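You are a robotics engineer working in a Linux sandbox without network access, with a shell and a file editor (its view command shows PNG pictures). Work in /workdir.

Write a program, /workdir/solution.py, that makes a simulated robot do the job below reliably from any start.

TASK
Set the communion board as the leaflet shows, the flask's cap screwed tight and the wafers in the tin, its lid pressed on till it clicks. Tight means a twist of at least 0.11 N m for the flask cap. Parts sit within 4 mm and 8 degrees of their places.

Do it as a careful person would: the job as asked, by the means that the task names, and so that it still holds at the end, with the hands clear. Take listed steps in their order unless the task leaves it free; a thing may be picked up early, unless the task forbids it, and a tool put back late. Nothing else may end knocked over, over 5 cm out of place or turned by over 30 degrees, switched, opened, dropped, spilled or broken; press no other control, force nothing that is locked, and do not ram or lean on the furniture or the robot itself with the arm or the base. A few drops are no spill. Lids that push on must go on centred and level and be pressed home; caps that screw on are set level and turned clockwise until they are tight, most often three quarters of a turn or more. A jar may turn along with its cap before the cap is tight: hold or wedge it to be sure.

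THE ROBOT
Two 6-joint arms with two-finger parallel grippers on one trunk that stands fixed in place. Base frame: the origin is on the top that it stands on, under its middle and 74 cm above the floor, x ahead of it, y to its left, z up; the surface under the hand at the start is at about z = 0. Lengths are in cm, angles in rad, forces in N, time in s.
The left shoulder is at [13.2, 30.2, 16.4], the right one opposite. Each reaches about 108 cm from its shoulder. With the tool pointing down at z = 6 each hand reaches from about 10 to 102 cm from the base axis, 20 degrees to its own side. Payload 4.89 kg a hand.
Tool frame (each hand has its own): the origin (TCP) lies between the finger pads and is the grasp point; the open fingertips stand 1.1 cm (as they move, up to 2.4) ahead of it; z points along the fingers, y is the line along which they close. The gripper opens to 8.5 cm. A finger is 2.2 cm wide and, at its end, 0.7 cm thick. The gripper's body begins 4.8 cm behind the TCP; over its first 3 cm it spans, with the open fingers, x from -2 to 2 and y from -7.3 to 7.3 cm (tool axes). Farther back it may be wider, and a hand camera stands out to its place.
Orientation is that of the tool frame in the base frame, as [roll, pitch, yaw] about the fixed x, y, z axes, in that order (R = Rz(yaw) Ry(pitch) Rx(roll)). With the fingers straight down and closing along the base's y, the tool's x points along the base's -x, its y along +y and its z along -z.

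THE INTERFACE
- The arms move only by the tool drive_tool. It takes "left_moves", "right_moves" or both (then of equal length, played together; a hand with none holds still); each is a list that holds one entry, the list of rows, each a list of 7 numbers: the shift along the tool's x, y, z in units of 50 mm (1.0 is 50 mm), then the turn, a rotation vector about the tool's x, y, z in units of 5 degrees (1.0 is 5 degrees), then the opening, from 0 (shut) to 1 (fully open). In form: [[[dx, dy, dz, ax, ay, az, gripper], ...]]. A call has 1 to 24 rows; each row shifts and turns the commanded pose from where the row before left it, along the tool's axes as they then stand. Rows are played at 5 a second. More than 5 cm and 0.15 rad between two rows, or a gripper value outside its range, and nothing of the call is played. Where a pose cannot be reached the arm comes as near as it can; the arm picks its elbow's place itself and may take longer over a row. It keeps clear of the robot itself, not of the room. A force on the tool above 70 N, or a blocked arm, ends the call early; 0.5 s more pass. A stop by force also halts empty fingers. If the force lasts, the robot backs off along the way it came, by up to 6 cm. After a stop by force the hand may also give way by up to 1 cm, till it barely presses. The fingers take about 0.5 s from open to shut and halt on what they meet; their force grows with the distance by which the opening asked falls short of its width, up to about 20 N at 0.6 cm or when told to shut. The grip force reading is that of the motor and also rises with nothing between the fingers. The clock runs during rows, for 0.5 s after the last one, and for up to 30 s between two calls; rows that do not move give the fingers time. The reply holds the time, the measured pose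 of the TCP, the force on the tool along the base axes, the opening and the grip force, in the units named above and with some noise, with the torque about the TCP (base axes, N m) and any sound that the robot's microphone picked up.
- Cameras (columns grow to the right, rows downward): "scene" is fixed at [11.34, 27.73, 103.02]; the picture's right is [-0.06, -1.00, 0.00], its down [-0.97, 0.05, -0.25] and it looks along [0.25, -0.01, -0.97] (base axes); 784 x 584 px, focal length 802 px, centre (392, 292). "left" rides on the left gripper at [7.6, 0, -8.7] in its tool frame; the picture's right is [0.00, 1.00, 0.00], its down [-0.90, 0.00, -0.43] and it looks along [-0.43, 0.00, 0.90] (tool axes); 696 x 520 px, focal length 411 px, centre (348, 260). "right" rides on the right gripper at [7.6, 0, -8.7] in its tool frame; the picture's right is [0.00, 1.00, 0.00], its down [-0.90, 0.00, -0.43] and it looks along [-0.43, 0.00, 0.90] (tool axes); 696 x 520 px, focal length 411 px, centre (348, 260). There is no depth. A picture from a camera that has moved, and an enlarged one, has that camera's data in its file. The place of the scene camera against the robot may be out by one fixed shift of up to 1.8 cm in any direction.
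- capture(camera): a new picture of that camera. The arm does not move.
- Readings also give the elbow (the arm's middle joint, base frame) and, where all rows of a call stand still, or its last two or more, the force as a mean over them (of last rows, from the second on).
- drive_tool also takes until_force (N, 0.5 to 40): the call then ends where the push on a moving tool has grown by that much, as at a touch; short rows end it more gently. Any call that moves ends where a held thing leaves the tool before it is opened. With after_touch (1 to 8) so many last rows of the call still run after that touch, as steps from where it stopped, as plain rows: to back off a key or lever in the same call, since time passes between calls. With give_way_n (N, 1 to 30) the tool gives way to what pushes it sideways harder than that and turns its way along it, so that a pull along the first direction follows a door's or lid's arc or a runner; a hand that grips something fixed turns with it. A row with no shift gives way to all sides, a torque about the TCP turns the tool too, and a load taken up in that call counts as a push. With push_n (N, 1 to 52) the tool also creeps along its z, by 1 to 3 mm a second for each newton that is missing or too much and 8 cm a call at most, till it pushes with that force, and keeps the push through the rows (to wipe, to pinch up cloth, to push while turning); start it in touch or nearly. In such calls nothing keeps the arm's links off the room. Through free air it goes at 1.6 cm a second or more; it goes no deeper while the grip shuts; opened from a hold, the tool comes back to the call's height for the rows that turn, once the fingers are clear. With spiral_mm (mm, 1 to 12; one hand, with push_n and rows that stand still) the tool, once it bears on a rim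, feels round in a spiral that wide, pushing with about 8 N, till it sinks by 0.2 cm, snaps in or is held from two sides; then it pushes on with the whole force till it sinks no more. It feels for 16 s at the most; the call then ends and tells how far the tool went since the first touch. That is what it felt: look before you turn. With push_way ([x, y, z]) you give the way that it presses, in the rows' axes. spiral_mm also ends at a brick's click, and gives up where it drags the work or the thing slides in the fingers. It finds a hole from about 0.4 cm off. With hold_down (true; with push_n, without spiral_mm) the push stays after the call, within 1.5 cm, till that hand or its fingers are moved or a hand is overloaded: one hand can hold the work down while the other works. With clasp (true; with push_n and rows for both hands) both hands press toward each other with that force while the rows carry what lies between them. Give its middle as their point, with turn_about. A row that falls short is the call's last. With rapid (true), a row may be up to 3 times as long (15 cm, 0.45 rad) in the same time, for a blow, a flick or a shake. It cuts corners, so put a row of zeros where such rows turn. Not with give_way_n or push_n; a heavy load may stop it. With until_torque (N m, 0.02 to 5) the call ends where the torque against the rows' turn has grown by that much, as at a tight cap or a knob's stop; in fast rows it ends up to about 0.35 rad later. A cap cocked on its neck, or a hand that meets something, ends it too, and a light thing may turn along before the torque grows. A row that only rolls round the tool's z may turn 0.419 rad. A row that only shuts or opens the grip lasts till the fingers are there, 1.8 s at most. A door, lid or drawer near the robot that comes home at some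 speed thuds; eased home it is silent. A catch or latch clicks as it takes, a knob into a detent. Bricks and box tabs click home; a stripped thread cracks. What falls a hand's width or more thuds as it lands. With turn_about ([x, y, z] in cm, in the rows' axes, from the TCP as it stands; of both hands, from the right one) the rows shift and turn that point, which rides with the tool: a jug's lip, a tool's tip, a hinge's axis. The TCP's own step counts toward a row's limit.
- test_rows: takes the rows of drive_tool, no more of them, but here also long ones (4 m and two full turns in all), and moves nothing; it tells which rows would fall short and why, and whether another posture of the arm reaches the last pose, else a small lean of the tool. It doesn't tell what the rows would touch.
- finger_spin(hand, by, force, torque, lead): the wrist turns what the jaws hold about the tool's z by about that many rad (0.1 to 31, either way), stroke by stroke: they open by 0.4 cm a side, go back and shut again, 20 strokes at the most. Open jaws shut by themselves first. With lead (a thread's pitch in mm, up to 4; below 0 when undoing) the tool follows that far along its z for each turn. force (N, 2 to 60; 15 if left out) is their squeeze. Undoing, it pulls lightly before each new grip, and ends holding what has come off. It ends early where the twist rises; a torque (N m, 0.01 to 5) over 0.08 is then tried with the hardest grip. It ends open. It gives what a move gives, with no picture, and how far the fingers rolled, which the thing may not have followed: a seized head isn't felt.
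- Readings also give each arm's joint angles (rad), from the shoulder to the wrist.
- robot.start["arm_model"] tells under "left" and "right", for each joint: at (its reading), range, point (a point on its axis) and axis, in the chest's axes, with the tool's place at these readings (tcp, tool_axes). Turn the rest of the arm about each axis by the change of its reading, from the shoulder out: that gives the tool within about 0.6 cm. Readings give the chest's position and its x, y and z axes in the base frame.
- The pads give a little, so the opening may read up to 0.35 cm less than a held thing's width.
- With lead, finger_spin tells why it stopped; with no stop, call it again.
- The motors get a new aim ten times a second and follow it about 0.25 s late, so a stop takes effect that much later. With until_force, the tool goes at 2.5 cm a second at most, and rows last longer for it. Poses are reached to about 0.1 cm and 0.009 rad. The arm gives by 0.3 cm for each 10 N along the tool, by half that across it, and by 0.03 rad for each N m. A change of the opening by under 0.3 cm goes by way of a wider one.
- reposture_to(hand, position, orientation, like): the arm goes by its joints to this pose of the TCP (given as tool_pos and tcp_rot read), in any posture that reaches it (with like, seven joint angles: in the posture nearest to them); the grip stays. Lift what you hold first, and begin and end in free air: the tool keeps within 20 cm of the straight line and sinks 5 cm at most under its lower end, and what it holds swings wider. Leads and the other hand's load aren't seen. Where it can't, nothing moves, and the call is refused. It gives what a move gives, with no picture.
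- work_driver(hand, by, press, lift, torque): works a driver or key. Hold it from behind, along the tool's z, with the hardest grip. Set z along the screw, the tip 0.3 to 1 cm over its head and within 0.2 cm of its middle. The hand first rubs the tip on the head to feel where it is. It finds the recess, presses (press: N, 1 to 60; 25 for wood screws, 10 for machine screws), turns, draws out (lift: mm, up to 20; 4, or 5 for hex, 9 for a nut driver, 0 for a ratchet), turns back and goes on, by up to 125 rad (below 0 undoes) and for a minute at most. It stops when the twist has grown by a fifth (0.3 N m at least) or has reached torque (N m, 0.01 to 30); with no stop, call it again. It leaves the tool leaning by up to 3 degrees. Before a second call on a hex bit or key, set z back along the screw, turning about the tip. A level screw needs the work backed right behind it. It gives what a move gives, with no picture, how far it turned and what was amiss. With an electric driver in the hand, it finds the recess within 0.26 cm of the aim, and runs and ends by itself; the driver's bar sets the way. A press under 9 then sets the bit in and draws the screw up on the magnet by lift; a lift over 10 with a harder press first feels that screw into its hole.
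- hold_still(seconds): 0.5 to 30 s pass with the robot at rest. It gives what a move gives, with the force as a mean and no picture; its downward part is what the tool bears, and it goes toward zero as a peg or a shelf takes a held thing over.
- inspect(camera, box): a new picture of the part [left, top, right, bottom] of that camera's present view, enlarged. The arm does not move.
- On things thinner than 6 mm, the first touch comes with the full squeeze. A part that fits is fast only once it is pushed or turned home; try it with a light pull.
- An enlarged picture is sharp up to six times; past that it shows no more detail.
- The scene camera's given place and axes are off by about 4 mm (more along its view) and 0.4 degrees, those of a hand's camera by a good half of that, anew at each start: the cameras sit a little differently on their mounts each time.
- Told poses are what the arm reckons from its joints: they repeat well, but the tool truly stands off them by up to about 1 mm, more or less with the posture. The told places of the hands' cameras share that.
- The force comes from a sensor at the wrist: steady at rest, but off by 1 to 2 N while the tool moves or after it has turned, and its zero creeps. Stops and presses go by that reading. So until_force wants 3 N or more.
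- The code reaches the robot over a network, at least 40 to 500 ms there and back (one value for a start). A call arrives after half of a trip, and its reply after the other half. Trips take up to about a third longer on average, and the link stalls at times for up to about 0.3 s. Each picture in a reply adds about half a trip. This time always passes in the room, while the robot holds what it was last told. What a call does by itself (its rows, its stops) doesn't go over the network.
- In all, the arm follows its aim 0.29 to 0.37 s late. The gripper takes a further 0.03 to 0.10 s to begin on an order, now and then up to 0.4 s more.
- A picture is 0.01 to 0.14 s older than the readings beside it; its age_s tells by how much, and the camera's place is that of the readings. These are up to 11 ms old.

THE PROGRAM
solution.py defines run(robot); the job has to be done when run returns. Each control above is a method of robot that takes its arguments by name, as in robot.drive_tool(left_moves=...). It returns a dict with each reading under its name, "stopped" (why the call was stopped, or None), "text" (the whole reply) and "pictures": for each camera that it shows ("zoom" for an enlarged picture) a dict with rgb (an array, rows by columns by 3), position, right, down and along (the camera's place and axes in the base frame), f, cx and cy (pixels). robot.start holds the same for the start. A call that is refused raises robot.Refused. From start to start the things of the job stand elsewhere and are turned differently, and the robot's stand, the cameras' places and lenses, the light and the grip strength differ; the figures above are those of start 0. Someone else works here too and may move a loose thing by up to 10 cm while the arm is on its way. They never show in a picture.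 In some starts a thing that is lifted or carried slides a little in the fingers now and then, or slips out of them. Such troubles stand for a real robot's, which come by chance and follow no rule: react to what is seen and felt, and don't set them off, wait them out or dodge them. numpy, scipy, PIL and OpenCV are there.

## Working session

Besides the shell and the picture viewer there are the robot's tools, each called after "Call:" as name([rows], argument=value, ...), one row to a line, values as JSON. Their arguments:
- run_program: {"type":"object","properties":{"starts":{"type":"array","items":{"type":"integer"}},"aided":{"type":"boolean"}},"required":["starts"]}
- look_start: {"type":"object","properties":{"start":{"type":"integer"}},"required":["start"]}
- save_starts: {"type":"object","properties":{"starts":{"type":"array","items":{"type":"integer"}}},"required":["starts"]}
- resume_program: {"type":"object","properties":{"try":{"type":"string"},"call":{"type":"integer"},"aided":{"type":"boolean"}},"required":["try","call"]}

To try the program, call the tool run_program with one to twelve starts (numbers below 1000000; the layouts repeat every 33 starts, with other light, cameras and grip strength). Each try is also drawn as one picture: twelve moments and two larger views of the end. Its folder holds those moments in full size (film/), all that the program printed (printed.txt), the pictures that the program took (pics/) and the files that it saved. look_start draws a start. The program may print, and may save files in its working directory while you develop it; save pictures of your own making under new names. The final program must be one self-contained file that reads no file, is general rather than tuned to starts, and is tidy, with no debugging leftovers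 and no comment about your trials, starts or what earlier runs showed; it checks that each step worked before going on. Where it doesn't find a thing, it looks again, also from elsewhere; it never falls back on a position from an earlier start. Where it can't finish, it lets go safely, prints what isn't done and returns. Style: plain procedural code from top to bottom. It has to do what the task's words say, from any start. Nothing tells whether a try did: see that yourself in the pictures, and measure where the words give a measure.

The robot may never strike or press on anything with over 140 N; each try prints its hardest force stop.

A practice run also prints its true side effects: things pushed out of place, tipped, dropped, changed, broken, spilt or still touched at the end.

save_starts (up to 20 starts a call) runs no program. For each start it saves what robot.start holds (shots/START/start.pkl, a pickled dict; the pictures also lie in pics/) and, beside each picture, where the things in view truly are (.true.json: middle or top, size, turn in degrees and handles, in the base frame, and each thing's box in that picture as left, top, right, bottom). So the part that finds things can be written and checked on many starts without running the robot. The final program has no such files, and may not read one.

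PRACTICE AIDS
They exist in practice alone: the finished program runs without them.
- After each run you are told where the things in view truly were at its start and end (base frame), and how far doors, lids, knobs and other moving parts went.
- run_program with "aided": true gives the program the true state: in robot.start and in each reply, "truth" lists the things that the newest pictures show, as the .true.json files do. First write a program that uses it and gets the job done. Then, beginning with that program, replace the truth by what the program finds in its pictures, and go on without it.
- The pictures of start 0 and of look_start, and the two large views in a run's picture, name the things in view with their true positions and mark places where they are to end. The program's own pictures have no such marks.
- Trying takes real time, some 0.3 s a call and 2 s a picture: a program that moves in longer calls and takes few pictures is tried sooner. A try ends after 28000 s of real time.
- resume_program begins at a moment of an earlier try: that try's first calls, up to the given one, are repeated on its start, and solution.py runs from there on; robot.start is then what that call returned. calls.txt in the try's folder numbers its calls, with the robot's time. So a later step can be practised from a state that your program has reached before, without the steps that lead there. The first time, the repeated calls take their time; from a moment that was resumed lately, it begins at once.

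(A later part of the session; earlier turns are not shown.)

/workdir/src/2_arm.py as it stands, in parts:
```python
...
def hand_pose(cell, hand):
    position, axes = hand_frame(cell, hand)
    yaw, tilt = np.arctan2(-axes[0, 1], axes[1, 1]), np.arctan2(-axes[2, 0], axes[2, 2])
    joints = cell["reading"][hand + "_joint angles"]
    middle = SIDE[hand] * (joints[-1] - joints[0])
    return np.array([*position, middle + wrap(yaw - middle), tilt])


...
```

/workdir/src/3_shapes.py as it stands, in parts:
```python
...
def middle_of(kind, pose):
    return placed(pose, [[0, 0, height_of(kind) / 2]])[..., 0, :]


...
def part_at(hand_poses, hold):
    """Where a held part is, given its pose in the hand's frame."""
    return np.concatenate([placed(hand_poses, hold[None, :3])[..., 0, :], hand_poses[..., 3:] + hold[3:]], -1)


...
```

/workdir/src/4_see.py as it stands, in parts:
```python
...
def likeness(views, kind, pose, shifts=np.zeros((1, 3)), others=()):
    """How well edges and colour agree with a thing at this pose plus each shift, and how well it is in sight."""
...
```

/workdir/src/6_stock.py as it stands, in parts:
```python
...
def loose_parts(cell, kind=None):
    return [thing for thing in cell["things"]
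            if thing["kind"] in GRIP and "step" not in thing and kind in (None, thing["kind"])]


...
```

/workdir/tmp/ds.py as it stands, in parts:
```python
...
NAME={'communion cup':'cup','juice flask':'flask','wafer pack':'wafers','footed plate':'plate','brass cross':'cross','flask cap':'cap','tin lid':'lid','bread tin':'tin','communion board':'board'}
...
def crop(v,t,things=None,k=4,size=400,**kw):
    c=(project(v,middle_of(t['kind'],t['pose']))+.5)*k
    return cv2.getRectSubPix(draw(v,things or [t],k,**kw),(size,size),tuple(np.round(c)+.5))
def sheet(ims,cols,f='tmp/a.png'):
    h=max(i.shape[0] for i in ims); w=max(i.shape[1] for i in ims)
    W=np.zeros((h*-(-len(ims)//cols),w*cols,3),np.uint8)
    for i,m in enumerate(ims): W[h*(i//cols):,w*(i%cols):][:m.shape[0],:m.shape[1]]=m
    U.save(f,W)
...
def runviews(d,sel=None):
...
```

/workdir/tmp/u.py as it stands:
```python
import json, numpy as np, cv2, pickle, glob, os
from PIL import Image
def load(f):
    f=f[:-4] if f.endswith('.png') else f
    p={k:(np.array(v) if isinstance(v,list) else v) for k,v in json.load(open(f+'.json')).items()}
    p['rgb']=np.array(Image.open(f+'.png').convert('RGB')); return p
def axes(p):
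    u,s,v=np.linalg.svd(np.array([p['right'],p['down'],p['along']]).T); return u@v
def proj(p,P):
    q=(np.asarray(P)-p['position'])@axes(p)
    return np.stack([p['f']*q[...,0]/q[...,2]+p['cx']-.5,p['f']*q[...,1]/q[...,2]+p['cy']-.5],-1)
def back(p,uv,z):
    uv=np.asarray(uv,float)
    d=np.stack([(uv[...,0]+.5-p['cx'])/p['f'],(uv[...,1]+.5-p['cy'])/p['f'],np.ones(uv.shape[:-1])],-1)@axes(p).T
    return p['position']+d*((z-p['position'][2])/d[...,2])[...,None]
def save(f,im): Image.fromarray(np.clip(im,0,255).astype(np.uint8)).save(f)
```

```bash
cd /workdir && ls runs | tail -20; ls runs/019_start3
```

```text
013_start2
013_start3
013_start4
013_start8
014_start0
015_start0
016_start0
016_start1
016_start2
016_start3
017_start2
018_start2
019_start10
019_start3
019_start4
019_start5
019_start6
019_start7
019_start8
019_start9
calls.txt
data.pkl
fails.pkl
film
film.png
log.txt
pics
printed.txt
solution.py
```

```bash
cd /workdir && grep -v "  see\|cand" runs/019_start3/log.txt | cut -c1-190 | head -150
```

```text
[0 0] == survey
[34 55] calib right [0.17 0.17 0.17] [ 0.05 -0.13  0.07] [22.09 14.9  -0.01  1.45 -0.  ]
[34 55] stock 13.1s 10 views cap[42.77 41.66 -0.    0.01  0.  ] lid[26.16 50.39 -0.    0.02 -0.  ] tin[26.89 35.93  0.   -0.    0.  ] plate[51.84 52.76  0.   -0.01 -0.  ] wafers[32.77 44.05 
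[34 55] == do_step ('flask', (-9.2, 3.0), 0.8, 2.4)
[34 55] plan 3.3s flask[17.7  40.61  0.   -0.02  0.  ] right cost 5.6 pick [17.83 40.6   4.69  3.12 -0.26] park -0.10 
[34 55]   route left [37.5  25.38 64.   -0.1   0.  ] None 3.3s
[43 94] !! SETBACK the cup is not where it was
[43 94] == do_step ('flask', (-9.2, 3.0), 0.8, 2.4)
[43 94]   route left [27.74 70.22 64.    1.3   0.  ] None 0.0s
[52 113] stock 0.3s 2 views cup[ 4.33 24.21  0.   -0.03 -0.  ] missing []
[52 113] plan 2.7s flask[17.67 40.6   0.   -0.02  0.  ] right cost 5.6 pick [17.8  40.59  4.69  3.12 -0.26] park -0.10 
[52 113]   route left [37.5  25.38 64.   -0.1   0.  ] None 0.0s
[61 134] !! SETBACK the cup is not where it was
[61 134] == do_step ('flask', (-9.2, 3.0), 0.8, 2.4)
[61 134]   route left [27.74 70.22 64.    1.3   0.  ] None 0.0s
[70 152] stock 0.3s 2 views cup[ 4.33 24.21  0.   -0.   -0.  ] missing []
[70 152] plan 2.9s flask[17.69 40.59  0.   -0.02 -0.  ] right cost 5.6 pick [17.82 40.59  4.69  3.12 -0.26] park -0.10 
[70 152]   route left [37.5  25.38 64.   -0.1   0.  ] None 0.0s
[79 173] !! SETBACK the cup is not where it was
[79 173] == do_step ('flask', (-9.2, 3.0), 0.8, 2.4)
[79 173]   route left [27.74 70.22 64.    1.3   0.  ] None 0.0s
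[88 192] stock 0.4s 2 views cup[ 4.33 24.2   0.   -0.01 -0.  ] missing []
[88 192] plan 2.4s flask[17.67 40.58  0.   -0.02 -0.  ] right cost 5.6 pick [17.8  40.58  4.69  3.12 -0.26] park -0.10 
[88 192]   route left [37.5  25.38 64.   -0.1   0.  ] None 0.0s
[97 213] !! SETBACK the cup is not where it was
[97 213] == do_step ('flask', (-9.2, 3.0), 0.8, 2.4)
[97 213]   route left [27.74 70.22 64.    1.3   0.  ] None 0.0s
[106 231] stock 0.3s 2 views cup[ 4.34 24.21  0.   -0.03 -0.  ] missing []
[106 231] plan 2.7s flask[17.69 40.59  0.   -0.02 -0.  ] right cost 5.6 pick [17.82 40.59  4.69  3.12 -0.26] park -0.10 
[106 231]   route left [37.5  25.38 64.   -0.1   0.  ] None 0.0s
[115 252] !! SETBACK the cup is not where it was
[115 252] == do_step ('flask', (-9.2, 3.0), 0.8, 2.4)
[115 252]   route left [27.74 70.22 64.    1.3   0.  ] None 0.0s
[124 271] stock 0.3s 2 views cup[ 4.32 24.2   0.   -0.05 -0.  ] missing []
[124 271] plan 2.5s flask[17.67 40.59  0.   -0.02 -0.  ] right cost 5.6 pick [17.8  40.59  4.69  3.12 -0.26] park -0.10 
[124 271]   route left [37.5  25.38 64.   -0.1   0.  ] None 0.0s
[133 291] !! SETBACK the cup is not where it was
[133 291] == do_step ('flask', (-9.2, 3.0), 0.8, 2.4)
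[133 291]   route left [27.74 70.22 64.    1.3   0.  ] None 0.0s
[142 310] stock 0.4s 2 views cup[ 4.36 24.21  0.   -0.04 -0.  ] missing []
[142 310] plan 2.8s flask[17.72 40.6   0.   -0.02 -0.  ] right cost 5.5 pick [17.85 40.6   4.69  3.12 -0.26] park -0.10 
[142 310]   route left [37.5  25.38 64.   -0.1   0.  ] None 0.0s
[151 331] !! SETBACK the cup is not where it was
[151 331] == do_step ('tin', (8.8, 3.0), 0.8, 2.4)
[151 331]   route left [27.74 70.22 64.    1.3   0.  ] None 0.0s
[160 350] stock 0.4s 2 views cup[ 4.35 24.21  0.   -0.03  0.  ] missing []
[160 350] plan 0.6s tin[26.89 35.93  0.   -0.    0.  ] right cost 2.7 pick [26.89 35.93  3.38  1.04  0.  ] park 2.70 
[168 362]     r {'until_force': 6} [26.86, 35.89, 3.37] F [-0.3, -0.6, -0.5] Tz 0.01 g 6.73   
[173 369]   hold G tin [-0.05  0.05  0.    0.    0.  ] 0.71 gap 5.07
[177 374]   hold C tin [0.   0.05 0.15 0.   0.  ] 0.68 gap 5.07
[180 378]   landing [20.25 24.06  4.67  1.71 -0.  ]
[181 378]     r {'until_force': 4} [20.23, 24.09, 5.63] F [0.9, -0.2, 0.8] Tz -0.01 g 5.07 touch  
[185 385]   hold B tin [0. 0. 0. 0. 0.] 0.71 gap 5.07
[188 388]   hold C tin [0. 0. 0. 0. 0.] 0.70 gap 5.07
[191 392]   landing [20.26 24.03  4.67  1.71 -0.  ]
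[192 392]     r {'until_force': 4} [20.25, 24.0, 5.52] F [0.8, -0.1, -1.3] Tz -0.01 g 5.07 touch  
[196 398]   hold B tin [-0.05  0.   -0.    0.    0.  ] 0.65 gap 5.07
[199 401]   hold C tin [ 0.    0.   -0.05  0.    0.  ] 0.68 gap 5.07
[202 405]   landing [20.25 24.1   4.67  1.71 -0.  ]
[203 405]     r {'until_force': 4} [20.24, 24.04, 5.6] F [0.7, 0.1, 0.9] Tz 0.02 g 5.07 touch  
[204 408]     r {'push_n': 5, 'spiral_mm': 3} [20.26, 23.95, 4.57] F [-0.1, 0.6, 1.0] Tz -0.01 g 5.07 it sank and bears again, or is held from two sides  
[207 415] == do_step ('wafers', (8.8, 3.0), 1.25, 3.8)
[207 415] plan 0.1s wafers[32.77 44.05  0.   -0.   -0.  ] right cost 2.5 pick [32.77 44.05  4.58  1.57  0.  ] park 2.70 
[212 420]     r {'until_force': 6} [32.65, 44.03, 4.58] F [0.1, 1.8, 0.0] Tz -0.02 g 4.92   
[214 424]   hold G wafers [-0.05  0.15  0.    0.    0.  ] 0.62 gap 3.29
[218 429]   hold C wafers [0. 0. 0. 0. 0.] 0.55 gap 3.29
[221 433]   landing [20.29 24.04  6.33  1.71  0.  ]
[222 433]     r {'until_force': 4} [20.34, 24.07, 6.22] F [-1.2, -0.4, 1.4] Tz 0.0 g 3.29 touch  
[225 442] == do_step ('lid', (8.8, 3.0), 3.3, 3.8)
[225 442] plan 1.1s lid[26.16 50.39 -0.    0.02 -0.  ] right cost 3.7 pick [26.29 50.17  2.56  2.11 -0.26] park 2.70 ASIDE
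[228 447] !! SETBACK the lid is not where it was
[228 447] == do_step ('lid', (8.8, 3.0), 3.3, 3.8)
[235 462] stock 0.2s 2 views lid[27.21 43.88  0.   -0.01 -0.  ] missing []
[235 462] plan 0.4s lid[27.21 43.88  0.   -0.01 -0.  ] right cost 4.2 pick [27.21 43.88  2.34  1.04  0.  ] park -0.45 
[244 478]     r {'until_force': 6} [27.23, 43.91, 2.34] F [-0.3, 0.1, 0.1] Tz 0.0 g 6.84   
[249 485]   hold G lid [-0.    0.05  0.    0.    0.  ] 0.83 gap 5.21
[253 490]   hold C lid [-0.    0.05  0.05  0.    0.  ] 0.77 gap 5.21
[256 494]   landing [20.27 24.01  5.58  1.71  0.  ]
[257 494]     r {'until_force': 4} [20.28, 24.01, 5.66] F [0.0, 0.1, 1.3] Tz 0.01 g 5.21 touch  
[265 505]     r {'until_force': 4} [20.23, 24.02, 7.55] F [-0.3, -0.7, 0.7] Tz -0.02 g 2.53 touch  
[266 508]     r {'push_n': 25} [20.27, 24.03, 7.38] F [-2.7, -8.2, 26.4] Tz 0.01 g 2.64  snap 
[267 510]     r {} [20.27, 23.97, 7.82] F [-0.3, -0.1, -0.9] Tz 0.0 g 2.53 the held thing left the tool  
[268 513] == do_step ('plate', (1.6, 3.0), 0.8, 2.4)
[268 513] plan 0.5s plate[51.84 52.76  0.   -0.01 -0.  ] left cost 4.9 pick [51.84 52.76  3.72  1.3   0.  ] park 0.80 
[282 540] calib left [-0.03  0.04  0.3 ] [0.11 0.15 0.09] [22.1  14.69 -0.01  1.45 -0.  ]
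[282 540] plan 0.2s plate[51.84 52.76  0.   -0.01 -0.  ] left cost 2.6 pick [51.84 52.76  3.72  1.3   0.  ] park 0.80 
[288 553]     l {'until_force': 6} [51.82, 52.63, 3.78] F [0.1, 0.1, 0.7] Tz -0.01 g 7.45   
[293 560]   hold G plate [-0.05 -0.    0.    0.    0.  ] 0.76 gap 5.76
[296 562]     l {} [48.13, 48.71, 12.21] F [0.4, 0.9, 1.2] Tz 0.0 g 0.0 the held thing left the tool  
[296 564] !! SETBACK the left hand was stopped on its way
[301 573] == do_step ('plate', (1.6, 3.0), 0.8, 2.4)
[304 578] stock 3.1s 2 views plate[52.29 51.89  0.    0.01 -0.  ] missing []
[304 578] plan 0.2s plate[52.29 51.89  0.    0.01 -0.  ] left cost 2.5 pick [52.29 51.89  3.72  1.58  0.  ] park 0.80 
[309 588]     l {'until_force': 6} [52.36, 51.94, 3.76] F [-0.2, 0.6, -0.4] Tz 0.0 g 7.45   
[314 595]   hold G plate [-0.1  0.1 -0.   0.   0. ] 0.73 gap 5.76
[318 602]   hold C plate [ 0.    0.   -0.05  0.    0.  ] 0.69 gap 5.76
[321 606]   landing [19.46 16.74  4.58  1.45  0.  ]
[322 606]     l {'until_force': 4} [19.41, 16.74, 4.59] F [0.6, -0.3, 0.4] Tz 0.0 g 5.76 touch  
[325 614] == do_step ('cross', (-4.2, 3.0), 0.8, 2.4)
[325 614] plan 0.0s cross[45.29 18.   -0.    2.81  0.  ] left cost 0.6 pick [45.29 18.    8.25  5.95  0.  ] park 0.80 
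[330 621]     l {'until_force': 6} [45.32, 17.86, 8.24] F [0.6, 0.3, 0.5] Tz -0.01 g 2.2   
[335 630]   hold G cross [-0.   -0.15  0.    0.    0.  ] 0.69 gap 0.61
[339 636]   hold C cross [-0.    0.05  0.15  0.    0.  ] 0.73 gap 0.61
[342 640]   landing [18.7  10.88  8.91 -1.69 -0.  ]
[343 640]     l {'until_force': 4} [18.73, 10.91, 10.56] F [0.8, 0.3, -1.2] Tz -0.01 g 0.61 touch  
[347 645]   hold B cross [ 0.15  0.   -0.    0.    0.  ] 0.77 gap 0.61
[350 648]   hold C cross [0. 0. 0. 0. 0.] 0.79 gap 0.61
[353 652]   landing [18.72 11.03  8.96 -1.69 -0.  ]
[354 652]     l {'until_force': 4} [18.7, 11.02, 9.04] F [0.9, 0.9, 0.9] Tz 0.01 g 0.61 touch  
[357 660] == do_step ('cup', (-8.4, -4.2), 0.8, 2.4)
[357 660] plan 0.2s cup[39.53 31.01  0.   -0.02 -0.  ] left cost 1.0 pick [39.53 31.01  4.6   5.48  0.  ] park 0.80 
[362 666]     l {'until_force': 6} [39.56, 30.71, 4.6] F [-0.4, 0.1, 0.0] Tz 0.02 g 4.81   
[367 673]   hold G cup [-0.05 -0.15 -0.    0.    0.  ] 0.62 gap 3.15
[371 678]   hold C cup [0.  0.  0.1 0.  0. ] 0.71 gap 3.12
[374 683]   landing [25.37  5.88  5.29 -1.17  0.  ]
[375 683]     l {'until_force': 4} [25.37, 5.83, 5.42] F [0.0, -0.1, 0.7] Tz 0.0 g 3.12 touch  
[378 690] == do_step ('cup', (-2.8, -4.2), 0.8, 2.4)
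[378 690] plan 0.3s cup[34.03  6.81  0.   -0.02 -0.  ] left cost 1.3 pick [34.03  6.81  4.6   5.21  0.  ] park 0.80 
[383 695]     l {'until_force': 6} [34.07, 6.64, 4.6] F [0.0, -0.4, 0.1] Tz -0.02 g 4.77   
[388 702]   hold G cup [ 0.   -0.15  0.    0.    0.  ] 0.62 gap 3.15
[392 707]   hold C cup [-0.   -0.05  0.    0.    0.  ] 0.80 gap 3.15
[395 711]   landing [26.08 11.56  5.41 -0.91  0.  ]
[396 711]     l {'until_force': 4} [26.13, 11.53, 5.41] F [0.4, 0.4, 1.1] Tz -0.01 g 3.15 touch  
[399 718] == do_step ('cup', (2.8, -4.2), 0.8, 2.4)
[399 718] plan 0.2s cup[44.71  9.32  0.   -0.01  0.  ] left cost 1.5 pick [44.71  9.32  4.6   6.01  0.  ] park 0.80 
[404 724]     l {'until_force': 6} [44.61, 9.26, 4.64] F [-0.1, -0.2, -0.1] Tz 0.0 g 4.81   
[409 731]   hold G cup [ 0.   -0.15  0.    0.    0.  ] 0.70 gap 3.15
[413 737]   hold C cup [-0.   0.1 -0.1  0.   0. ] 0.73 gap 3.15
[416 741]   landing [26.58 17.    5.47  0.93 -0.  ]
[417 741]     l {'until_force': 4} [26.6, 17.01, 5.57] F [0.4, 1.1, 0.6] Tz 0.01 g 3.15 touch  
[420 748] == do_step ('cup', (8.4, -4.2), 0.8, 2.4)
[420 748] plan 0.7s cup[ 4.35 24.21  0.   -0.03  0.  ] left cost 3.6 pick [ 4.24 24.02  4.57  4.16  0.26] park 0.80 
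[426 760]     l {'until_force': 6} [4.25, 23.81, 4.56] F [0.1, 0.1, -0.7] Tz -0.01 g 4.77   
[431 767]   hold G cup [ 0.   -0.05  0.    0.    0.  ] 0.72 gap 3.15
[436 777]   hold C cup [ 0.19  0.   -0.73  0.    0.  ] 0.60 gap 3.15
[440 781]   hold C cup [0. 0. 0. 0. 0.] 0.59 gap 3.15
[443 785]   landing [27.41 22.69  6.1   0.66  0.26]
[444 785]     l {'until_force': 4} [27.38, 22.69, 6.95] F [0.5, 0.5, 1.2] Tz 0.02 g 3.15 touch  
[447 791] !! SETBACK the cup does not sit in its place
[461 822] == do_step ('cup', (8.4, -4.2), 0.8, 2.4)
[464 825] stock 4.2s 2 views missing ['cup']
[468 837] stock 5.6s 3 views cup[28.5  23.73  2.4  -0.01 -0.  ] missing []
[468 837] plan 0.4s cup[28.5  23.73  2.4  -0.01 -0.  ] left cost 3.3 pick [28.5  23.73  7.    1.83  0.  ] park 0.80 
[473 848]     l {'until_force': 6} [28.75, 23.38, 6.96] F [-0.1, 0.4, 0.2] Tz -0.01 g 4.81   
[479 858] !! SETBACK the fingers did not close on the cup
[479 858] == do_step ('cup', (8.4, -4.2), 0.8, 2.4)
[479 858] plan 0.4s cup[28.77 23.38  2.4  -0.01 -0.  ] left cost 3.6 pick [28.77 23.38  7.    1.83  0.  ] park 0.80 
[482 861] !! SETBACK the cup has shifted
[482 861] == do_step ('cup', (8.4, -4.2), 0.8, 2.4)
[482 861] plan 0.4s cup[28.76 22.38  2.4  -0.01 -0.  ] left cost 3.8 pick [28.76 22.38  7.    1.56  0.  ] park 0.80 
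```

View /workdir/runs/019_start3/film.png

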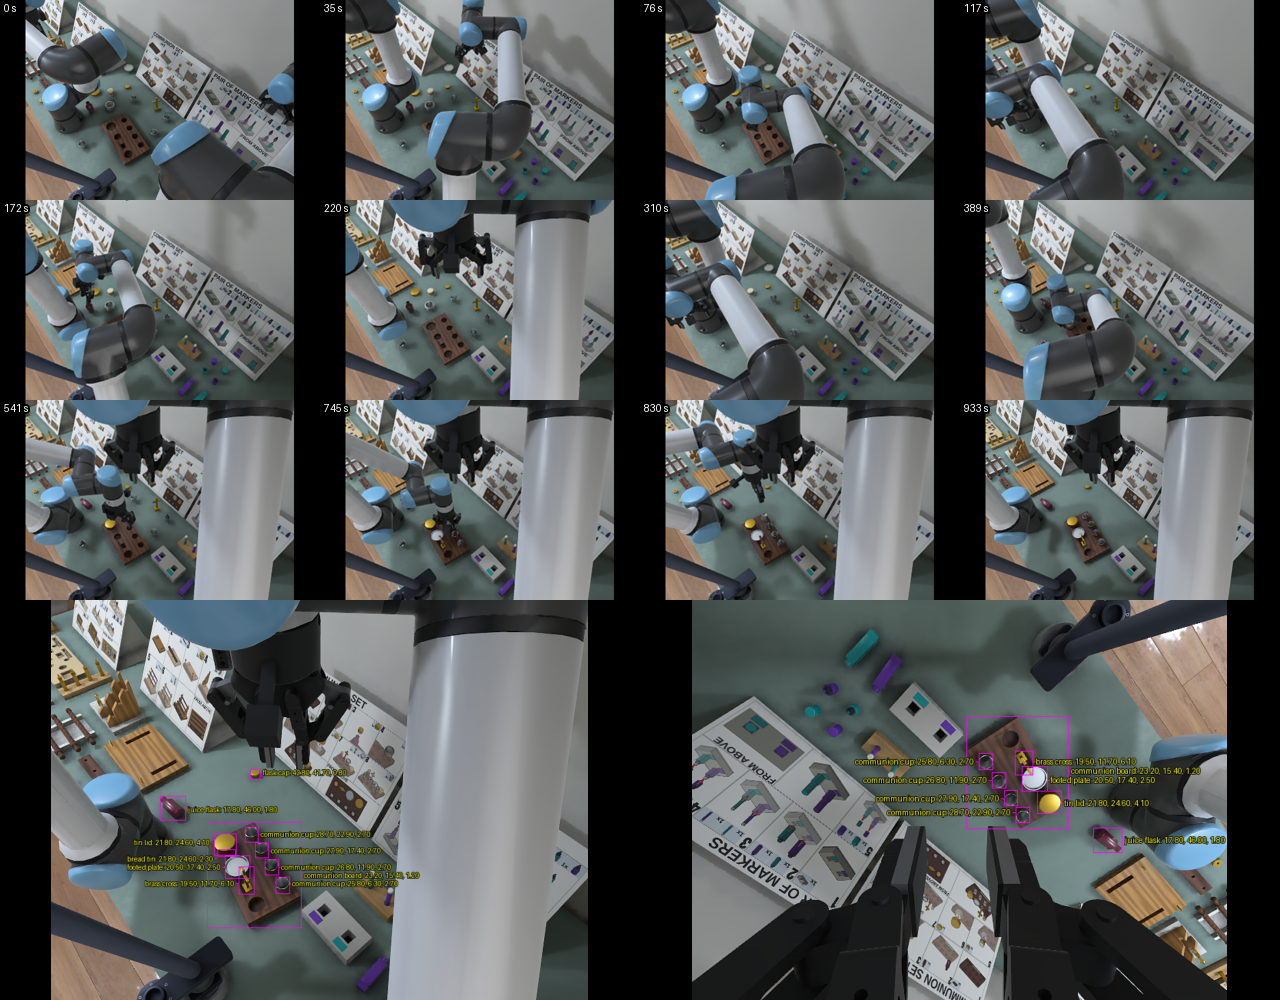

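```bash
cd /workdir && awk -F'[][ ]' '$2>=420 && $2<=470' runs/019_start3/log.txt | grep -v cand | cut -c1-170 | head -70; sed -n 440,450p runs/019_start3/calls.txt | cut -c1-260
```

```text
[420 748]   see cup [-0.06 -0.04  0.    0.  ] 0.84/1.5 
[420 748] == do_step ('cup', (8.4, -4.2), 0.8, 2.4)
[420 748] plan 0.7s cup[ 4.35 24.21  0.   -0.03  0.  ] left cost 3.6 pick [ 4.24 24.02  4.57  4.16  0.26] park 0.80 
[424 758]   see cup [-0.01 -0.2   0.    0.  ] 0.82/2.2 
[426 760]     l {'until_force': 6} [4.25, 23.81, 4.56] F [0.1, 0.1, -0.7] Tz -0.01 g 4.77   
[431 767]   hold G cup [ 0.   -0.05  0.    0.    0.  ] 0.72 gap 3.15
[436 777]   hold C cup [ 0.19  0.   -0.73  0.    0.  ] 0.60 gap 3.15
[436 777]   see board [-0.02 -0.01 -0.01 -0.  ] 0.67/0.5 
[440 781]   hold C cup [0. 0. 0. 0. 0.] 0.59 gap 3.15
[440 781]   see board [-0.01 -0.01  0.01  0.  ] 0.67/0.5 
[443 785]   landing [27.41 22.69  6.1   0.66  0.26]
[444 785]     l {'until_force': 4} [27.38, 22.69, 6.95] F [0.5, 0.5, 1.2] Tz 0.02 g 3.15 touch  
[447 791]   see cup [ 0.9   0.82 -0.    0.  ] 0.23/1.5 NO
[447 791] !! SETBACK the cup does not sit in its place
[450 796]   see board [ 0.02  0.02 -0.01  0.  ] 0.70/1.4 
[450 796]   see lid [-0.01  0.03  0.   -0.  ] 0.88/1.7 
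[450 796]   see plate [-0.03 -0.02  0.    0.  ] 0.87/1.5 
[450 796]   see cross [-0.05 -0.   -0.    0.02] 0.42/1.3 
[450 796]   see cup [ 0.1  -0.11  0.   -0.  ] 0.81/1.1 
[450 796]   see cup [ 0.03 -0.02  0.   -0.  ] 0.81/1.2 
[450 796]   see cup [-0.07 -0.06  0.   -0.  ] 0.85/1.2 
[450 796]   see cup [1.  0.8 0.  0. ] 0.28/1.2 
[454 804]   see board [0.03 0.   0.02 0.  ] 0.74/0.6 
[454 804]   see cup [0.99 0.83 0.   0.  ] 0.42/1.3 
[458 816]   see board [-0.05 -0.04  0.01 -0.  ] 0.69/1.2 
[458 816]   see cup [ 1.04  0.97 -0.   -0.  ] 0.87/1.3 
[461 822]   see board [-0.    0.02 -0.02  0.  ] 0.65/1.4 
[461 822]   see lid [-0.    0.04  0.   -0.  ] 0.88/1.7 
[461 822]   see plate [-0.03 -0.01  0.    0.  ] 0.86/1.5 
[461 822]   see cross [-0.05 -0.01 -0.    0.02] 0.43/1.3 
[461 822]   see cup [ 0.09 -0.11  0.   -0.  ] 0.82/1.1 
[461 822]   see cup [ 0.03 -0.    0.   -0.  ] 0.81/1.2 
[461 822]   see cup [-0.06 -0.06  0.   -0.  ] 0.83/1.2 
[461 822] == do_step ('cup', (8.4, -4.2), 0.8, 2.4)
[464 825] stock 4.2s 2 views missing ['cup']
[468 837] stock 5.6s 3 views cup[28.5  23.73  2.4  -0.01 -0.  ] missing []
[468 837] plan 0.4s cup[28.5  23.73  2.4  -0.01 -0.  ] left cost 3.3 pick [28.5  23.73  7.    1.83  0.  ] park 0.80 
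440 781.4 s capture
441 782.8 s drive_tool
442 784.0 s drive_tool
443 785.2 s drive_tool
444 788.0 s drive_tool
445 789.6 s drive_tool
446 791.4 s drive_tool
447 791.5 s capture
448 792.1 s test_rows
449 796.2 s drive_tool
450 796.4 s capture
```

```bash
cd /workdir && cat > tmp/t1.py <<'E'
exec(open('tmp/ds.py').read())
P=pickle.load(open('runs/019_start3/data.pkl','rb'))
for p in P:
    if 420<=p['call']<=455:
        print(p['call'],p['by'],[(NAME[t['name']],t['centre'],t.get('yaw')) for t in (p['truth'] or []) if t['name'] in ('communion board','communion cup') and (t['name']!='communion cup' or t['centre'][1]>20)])
print(P[20]['truth'][0])
V=runviews('runs/019_start3',lambda p:431<=p['call']<=447)
sheet([v['rgb'] for v in V],2)
E
python3 tmp/t1.py
```

```text
420 set_part [('board', [22.1, 14.9, 1.2], 83.0), ('cup', [4.4, 24.2, 1.9], 70.0)]
424 pick_up [('board', [22.1, 14.9, 1.2], 83.0), ('cup', [4.4, 24.2, 1.9], 70.0)]
431 pick_up [('board', [22.1, 14.9, 1.2], 83.0), ('cup', [4.3, 24.2, 1.9], 70.0)]
436 line_up [('board', [22.1, 14.9, 1.2], 83.0), ('cup', [27.0, 22.4, 5.4], -130.0)]
440 line_up [('board', [22.1, 14.9, 1.2], 83.0), ('cup', [27.1, 22.4, 6.1], -130.0)]
447 set_part [('board', [22.1, 14.9, 1.2], 83.0), ('cup', [27.7, 23.0, 3.4], -126.0)]
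450 look_with [('board', [22.1, 14.9, 1.2], 83.0), ('cup', [27.7, 23.0, 3.4], -126.0)]
454 look_with [('board', [22.1, 14.9, 1.2], 83.0), ('cup', [27.7, 23.0, 3.4], -126.0)]
{'name': 'communion board', 'centre': [22.1, 14.9, 1.2], 'size': [25.0, 13.5, 2.4], 'yaw': 83.0, 'tilt': 0, 'foot_top_z': [0.0, 2.4]}
```

View /workdir/tmp/a.png

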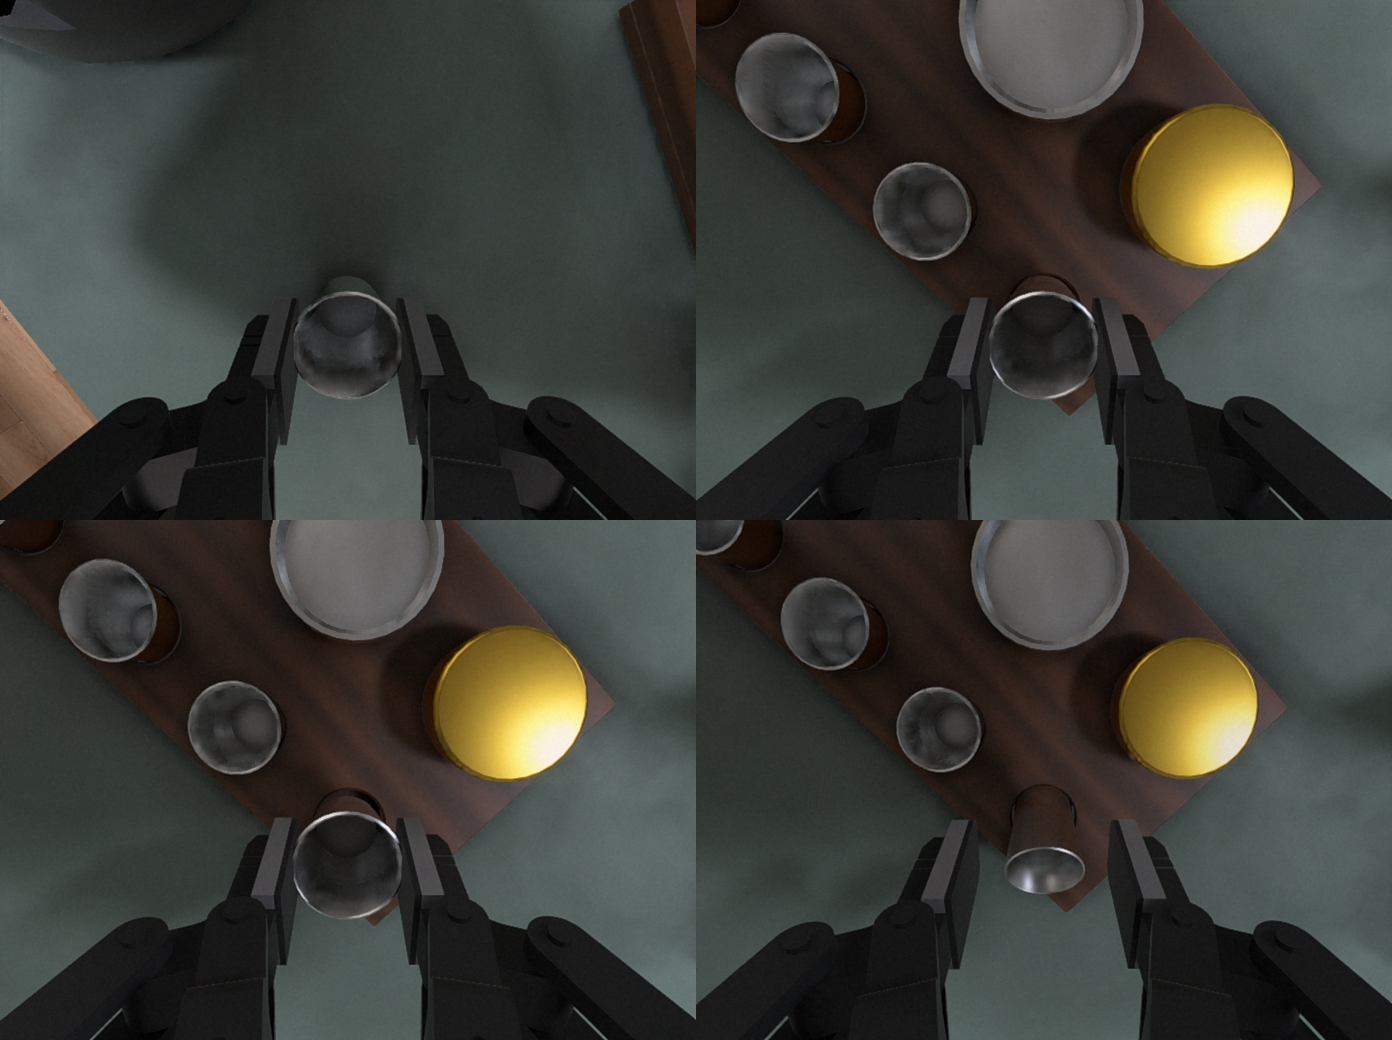

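```bash
cd /workdir && cat > tmp/t1.py <<'E'
exec(open('tmp/ds.py').read())
P=pickle.load(open('runs/019_start3/data.pkl','rb'))
for p in P:
    if 420<=p['call']<=555:
        c=p['cell']
        print(p['call'],p['by'],[(NAME[t['name']],t['centre'],t.get('yaw'),t['tilt']) for t in (p['truth'] or []) if t['name'] in ('communion board','communion cup') and (t['name']!='communion cup' or t['centre'][1]>20)], [middle_of('cup',part_at(hand_pose(c,h),l['hold'])) for h,l in c['load'].items()])
E
python3 tmp/t1.py
```

```text
420 set_part [('board', [22.1, 14.9, 1.2], 83.0, 0), ('cup', [4.4, 24.2, 1.9], 70.0, 0)] []
424 pick_up [('board', [22.1, 14.9, 1.2], 83.0, 0), ('cup', [4.4, 24.2, 1.9], 70.0, 0)] []
431 pick_up [('board', [22.1, 14.9, 1.2], 83.0, 0), ('cup', [4.3, 24.2, 1.9], 70.0, 1)] [array([ 4.28 , 23.987,  1.902])]
436 line_up [('board', [22.1, 14.9, 1.2], 83.0, 0), ('cup', [27.0, 22.4, 5.4], -130.0, 0)] [array([27.233, 22.517,  5.382])]
440 line_up [('board', [22.1, 14.9, 1.2], 83.0, 0), ('cup', [27.1, 22.4, 6.1], -130.0, 1)] [array([27.349, 22.528,  5.324])]
447 set_part [('board', [22.1, 14.9, 1.2], 83.0, 0), ('cup', [27.7, 23.0, 3.4], -126.0, 33)] []
450 look_with [('board', [22.1, 14.9, 1.2], 83.0, 0), ('cup', [27.7, 23.0, 3.4], -126.0, 33)] []
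454 look_with [('board', [22.1, 14.9, 1.2], 83.0, 0), ('cup', [27.7, 23.0, 3.4], -126.0, 33)] []
458 look_with [('board', [22.1, 14.9, 1.2], 83.0, 0), ('cup', [27.7, 23.0, 3.4], -126.0, 33)] []
461 look_with [('board', [22.1, 14.9, 1.2], 83.0, 0), ('cup', [27.7, 23.0, 3.4], -126.0, 33)] []
464 look_with [('board', [22.1, 14.9, 1.2], 83.0, 0), ('cup', [27.7, 23.0, 3.4], -126.0, 33)] []
468 look_with [('board', [22.1, 14.9, 1.2], 83.0, 0), ('cup', [27.7, 23.0, 3.4], -126.0, 33)] []
471 pick_up [('board', [22.1, 14.9, 1.2], 83.0, 0), ('cup', [27.7, 23.0, 3.4], -126.0, 33)] []
482 pick_up [('board', [23.2, 15.4, 1.2], 80.0, 0), ('cup', [28.7, 22.8, 2.7], -121.0, 0)] []
485 pick_up [('board', [23.2, 15.4, 1.2], 80.0, 0), ('cup', [28.7, 22.8, 2.7], -121.0, 0)] []
496 pick_up [('board', [23.2, 15.4, 1.2], 80.0, 0), ('cup', [28.8, 22.9, 2.7], -122.0, 0)] []
507 pick_up [('board', [23.2, 15.4, 1.2], 80.0, 0), ('cup', [28.8, 22.9, 2.7], -122.0, 0)] []
518 pick_up [('board', [23.2, 15.4, 1.2], 80.0, 0), ('cup', [28.8, 22.9, 2.7], -121.0, 0)] []
529 look_with [('board', [23.2, 15.4, 1.2], 80.0, 0), ('cup', [28.7, 22.9, 2.7], -121.0, 0)] []
```

```bash
cd /workdir && cat > tmp/t1.py <<'E'
exec(open('tmp/ds.py').read())
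V=runviews('runs/019_start3',lambda p:p['call'] in (409,413,424,431,436,440))
ims=[]
for v in V:
    c=v['cell']
    if c['load']:
        t=dict(kind='cup',pose=part_at(hand_pose(c,'left'),c['load']['left']['hold']))
    else: t=[t for t in loose_parts(c,'cup')][0]
    print(v['call'],hand_pose(c,'left'),c['reading']['left_tcp_rot'],t['pose'],likeness([v],'cup',t['pose']))
    ims.append(crop(v,t,[t,c['board']],k=3,size=460,mask=False))
sheet(ims,3)
E
python3 tmp/t1.py
```

```text
409 [44.61   9.24   4.64  -0.272 -0.003] [3.138, 0.003, 2.87] [44.623  9.236  0.045 -0.272 -0.003] (array([0.384]), array([2.25]))
413 [26.52  17.02   8.05   0.922 -0.003] [3.142, 0.003, -2.22] [26.648 16.94   3.455  0.922 -0.003] (array([0.434]), array([2.123]))
424 [ 4.24  24.1    8.57  -2.118  0.26 ] [3.142, -0.26, 1.023] [ 4.351 24.207  0.    -0.027  0.   ] (array([0.644]), array([2.25]))
431 [ 4.17  23.81   4.57  -2.127  0.258] [-3.14, -0.258, 1.014] [ 4.276 23.981  0.002 -2.127 -0.004] (array([0.694]), array([2.25]))
436 [27.36  22.68   8.05   0.663  0.255] [3.142, -0.255, -2.479] [27.243 22.525  3.482  0.663 -0.007] (array([0.289]), array([2.228]))
440 [27.5   22.71   8.74   0.664  0.264] [-3.14, -0.264, -2.478] [27.345 22.525  3.424  0.664  0.002] (array([0.59]), array([2.228]))
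```

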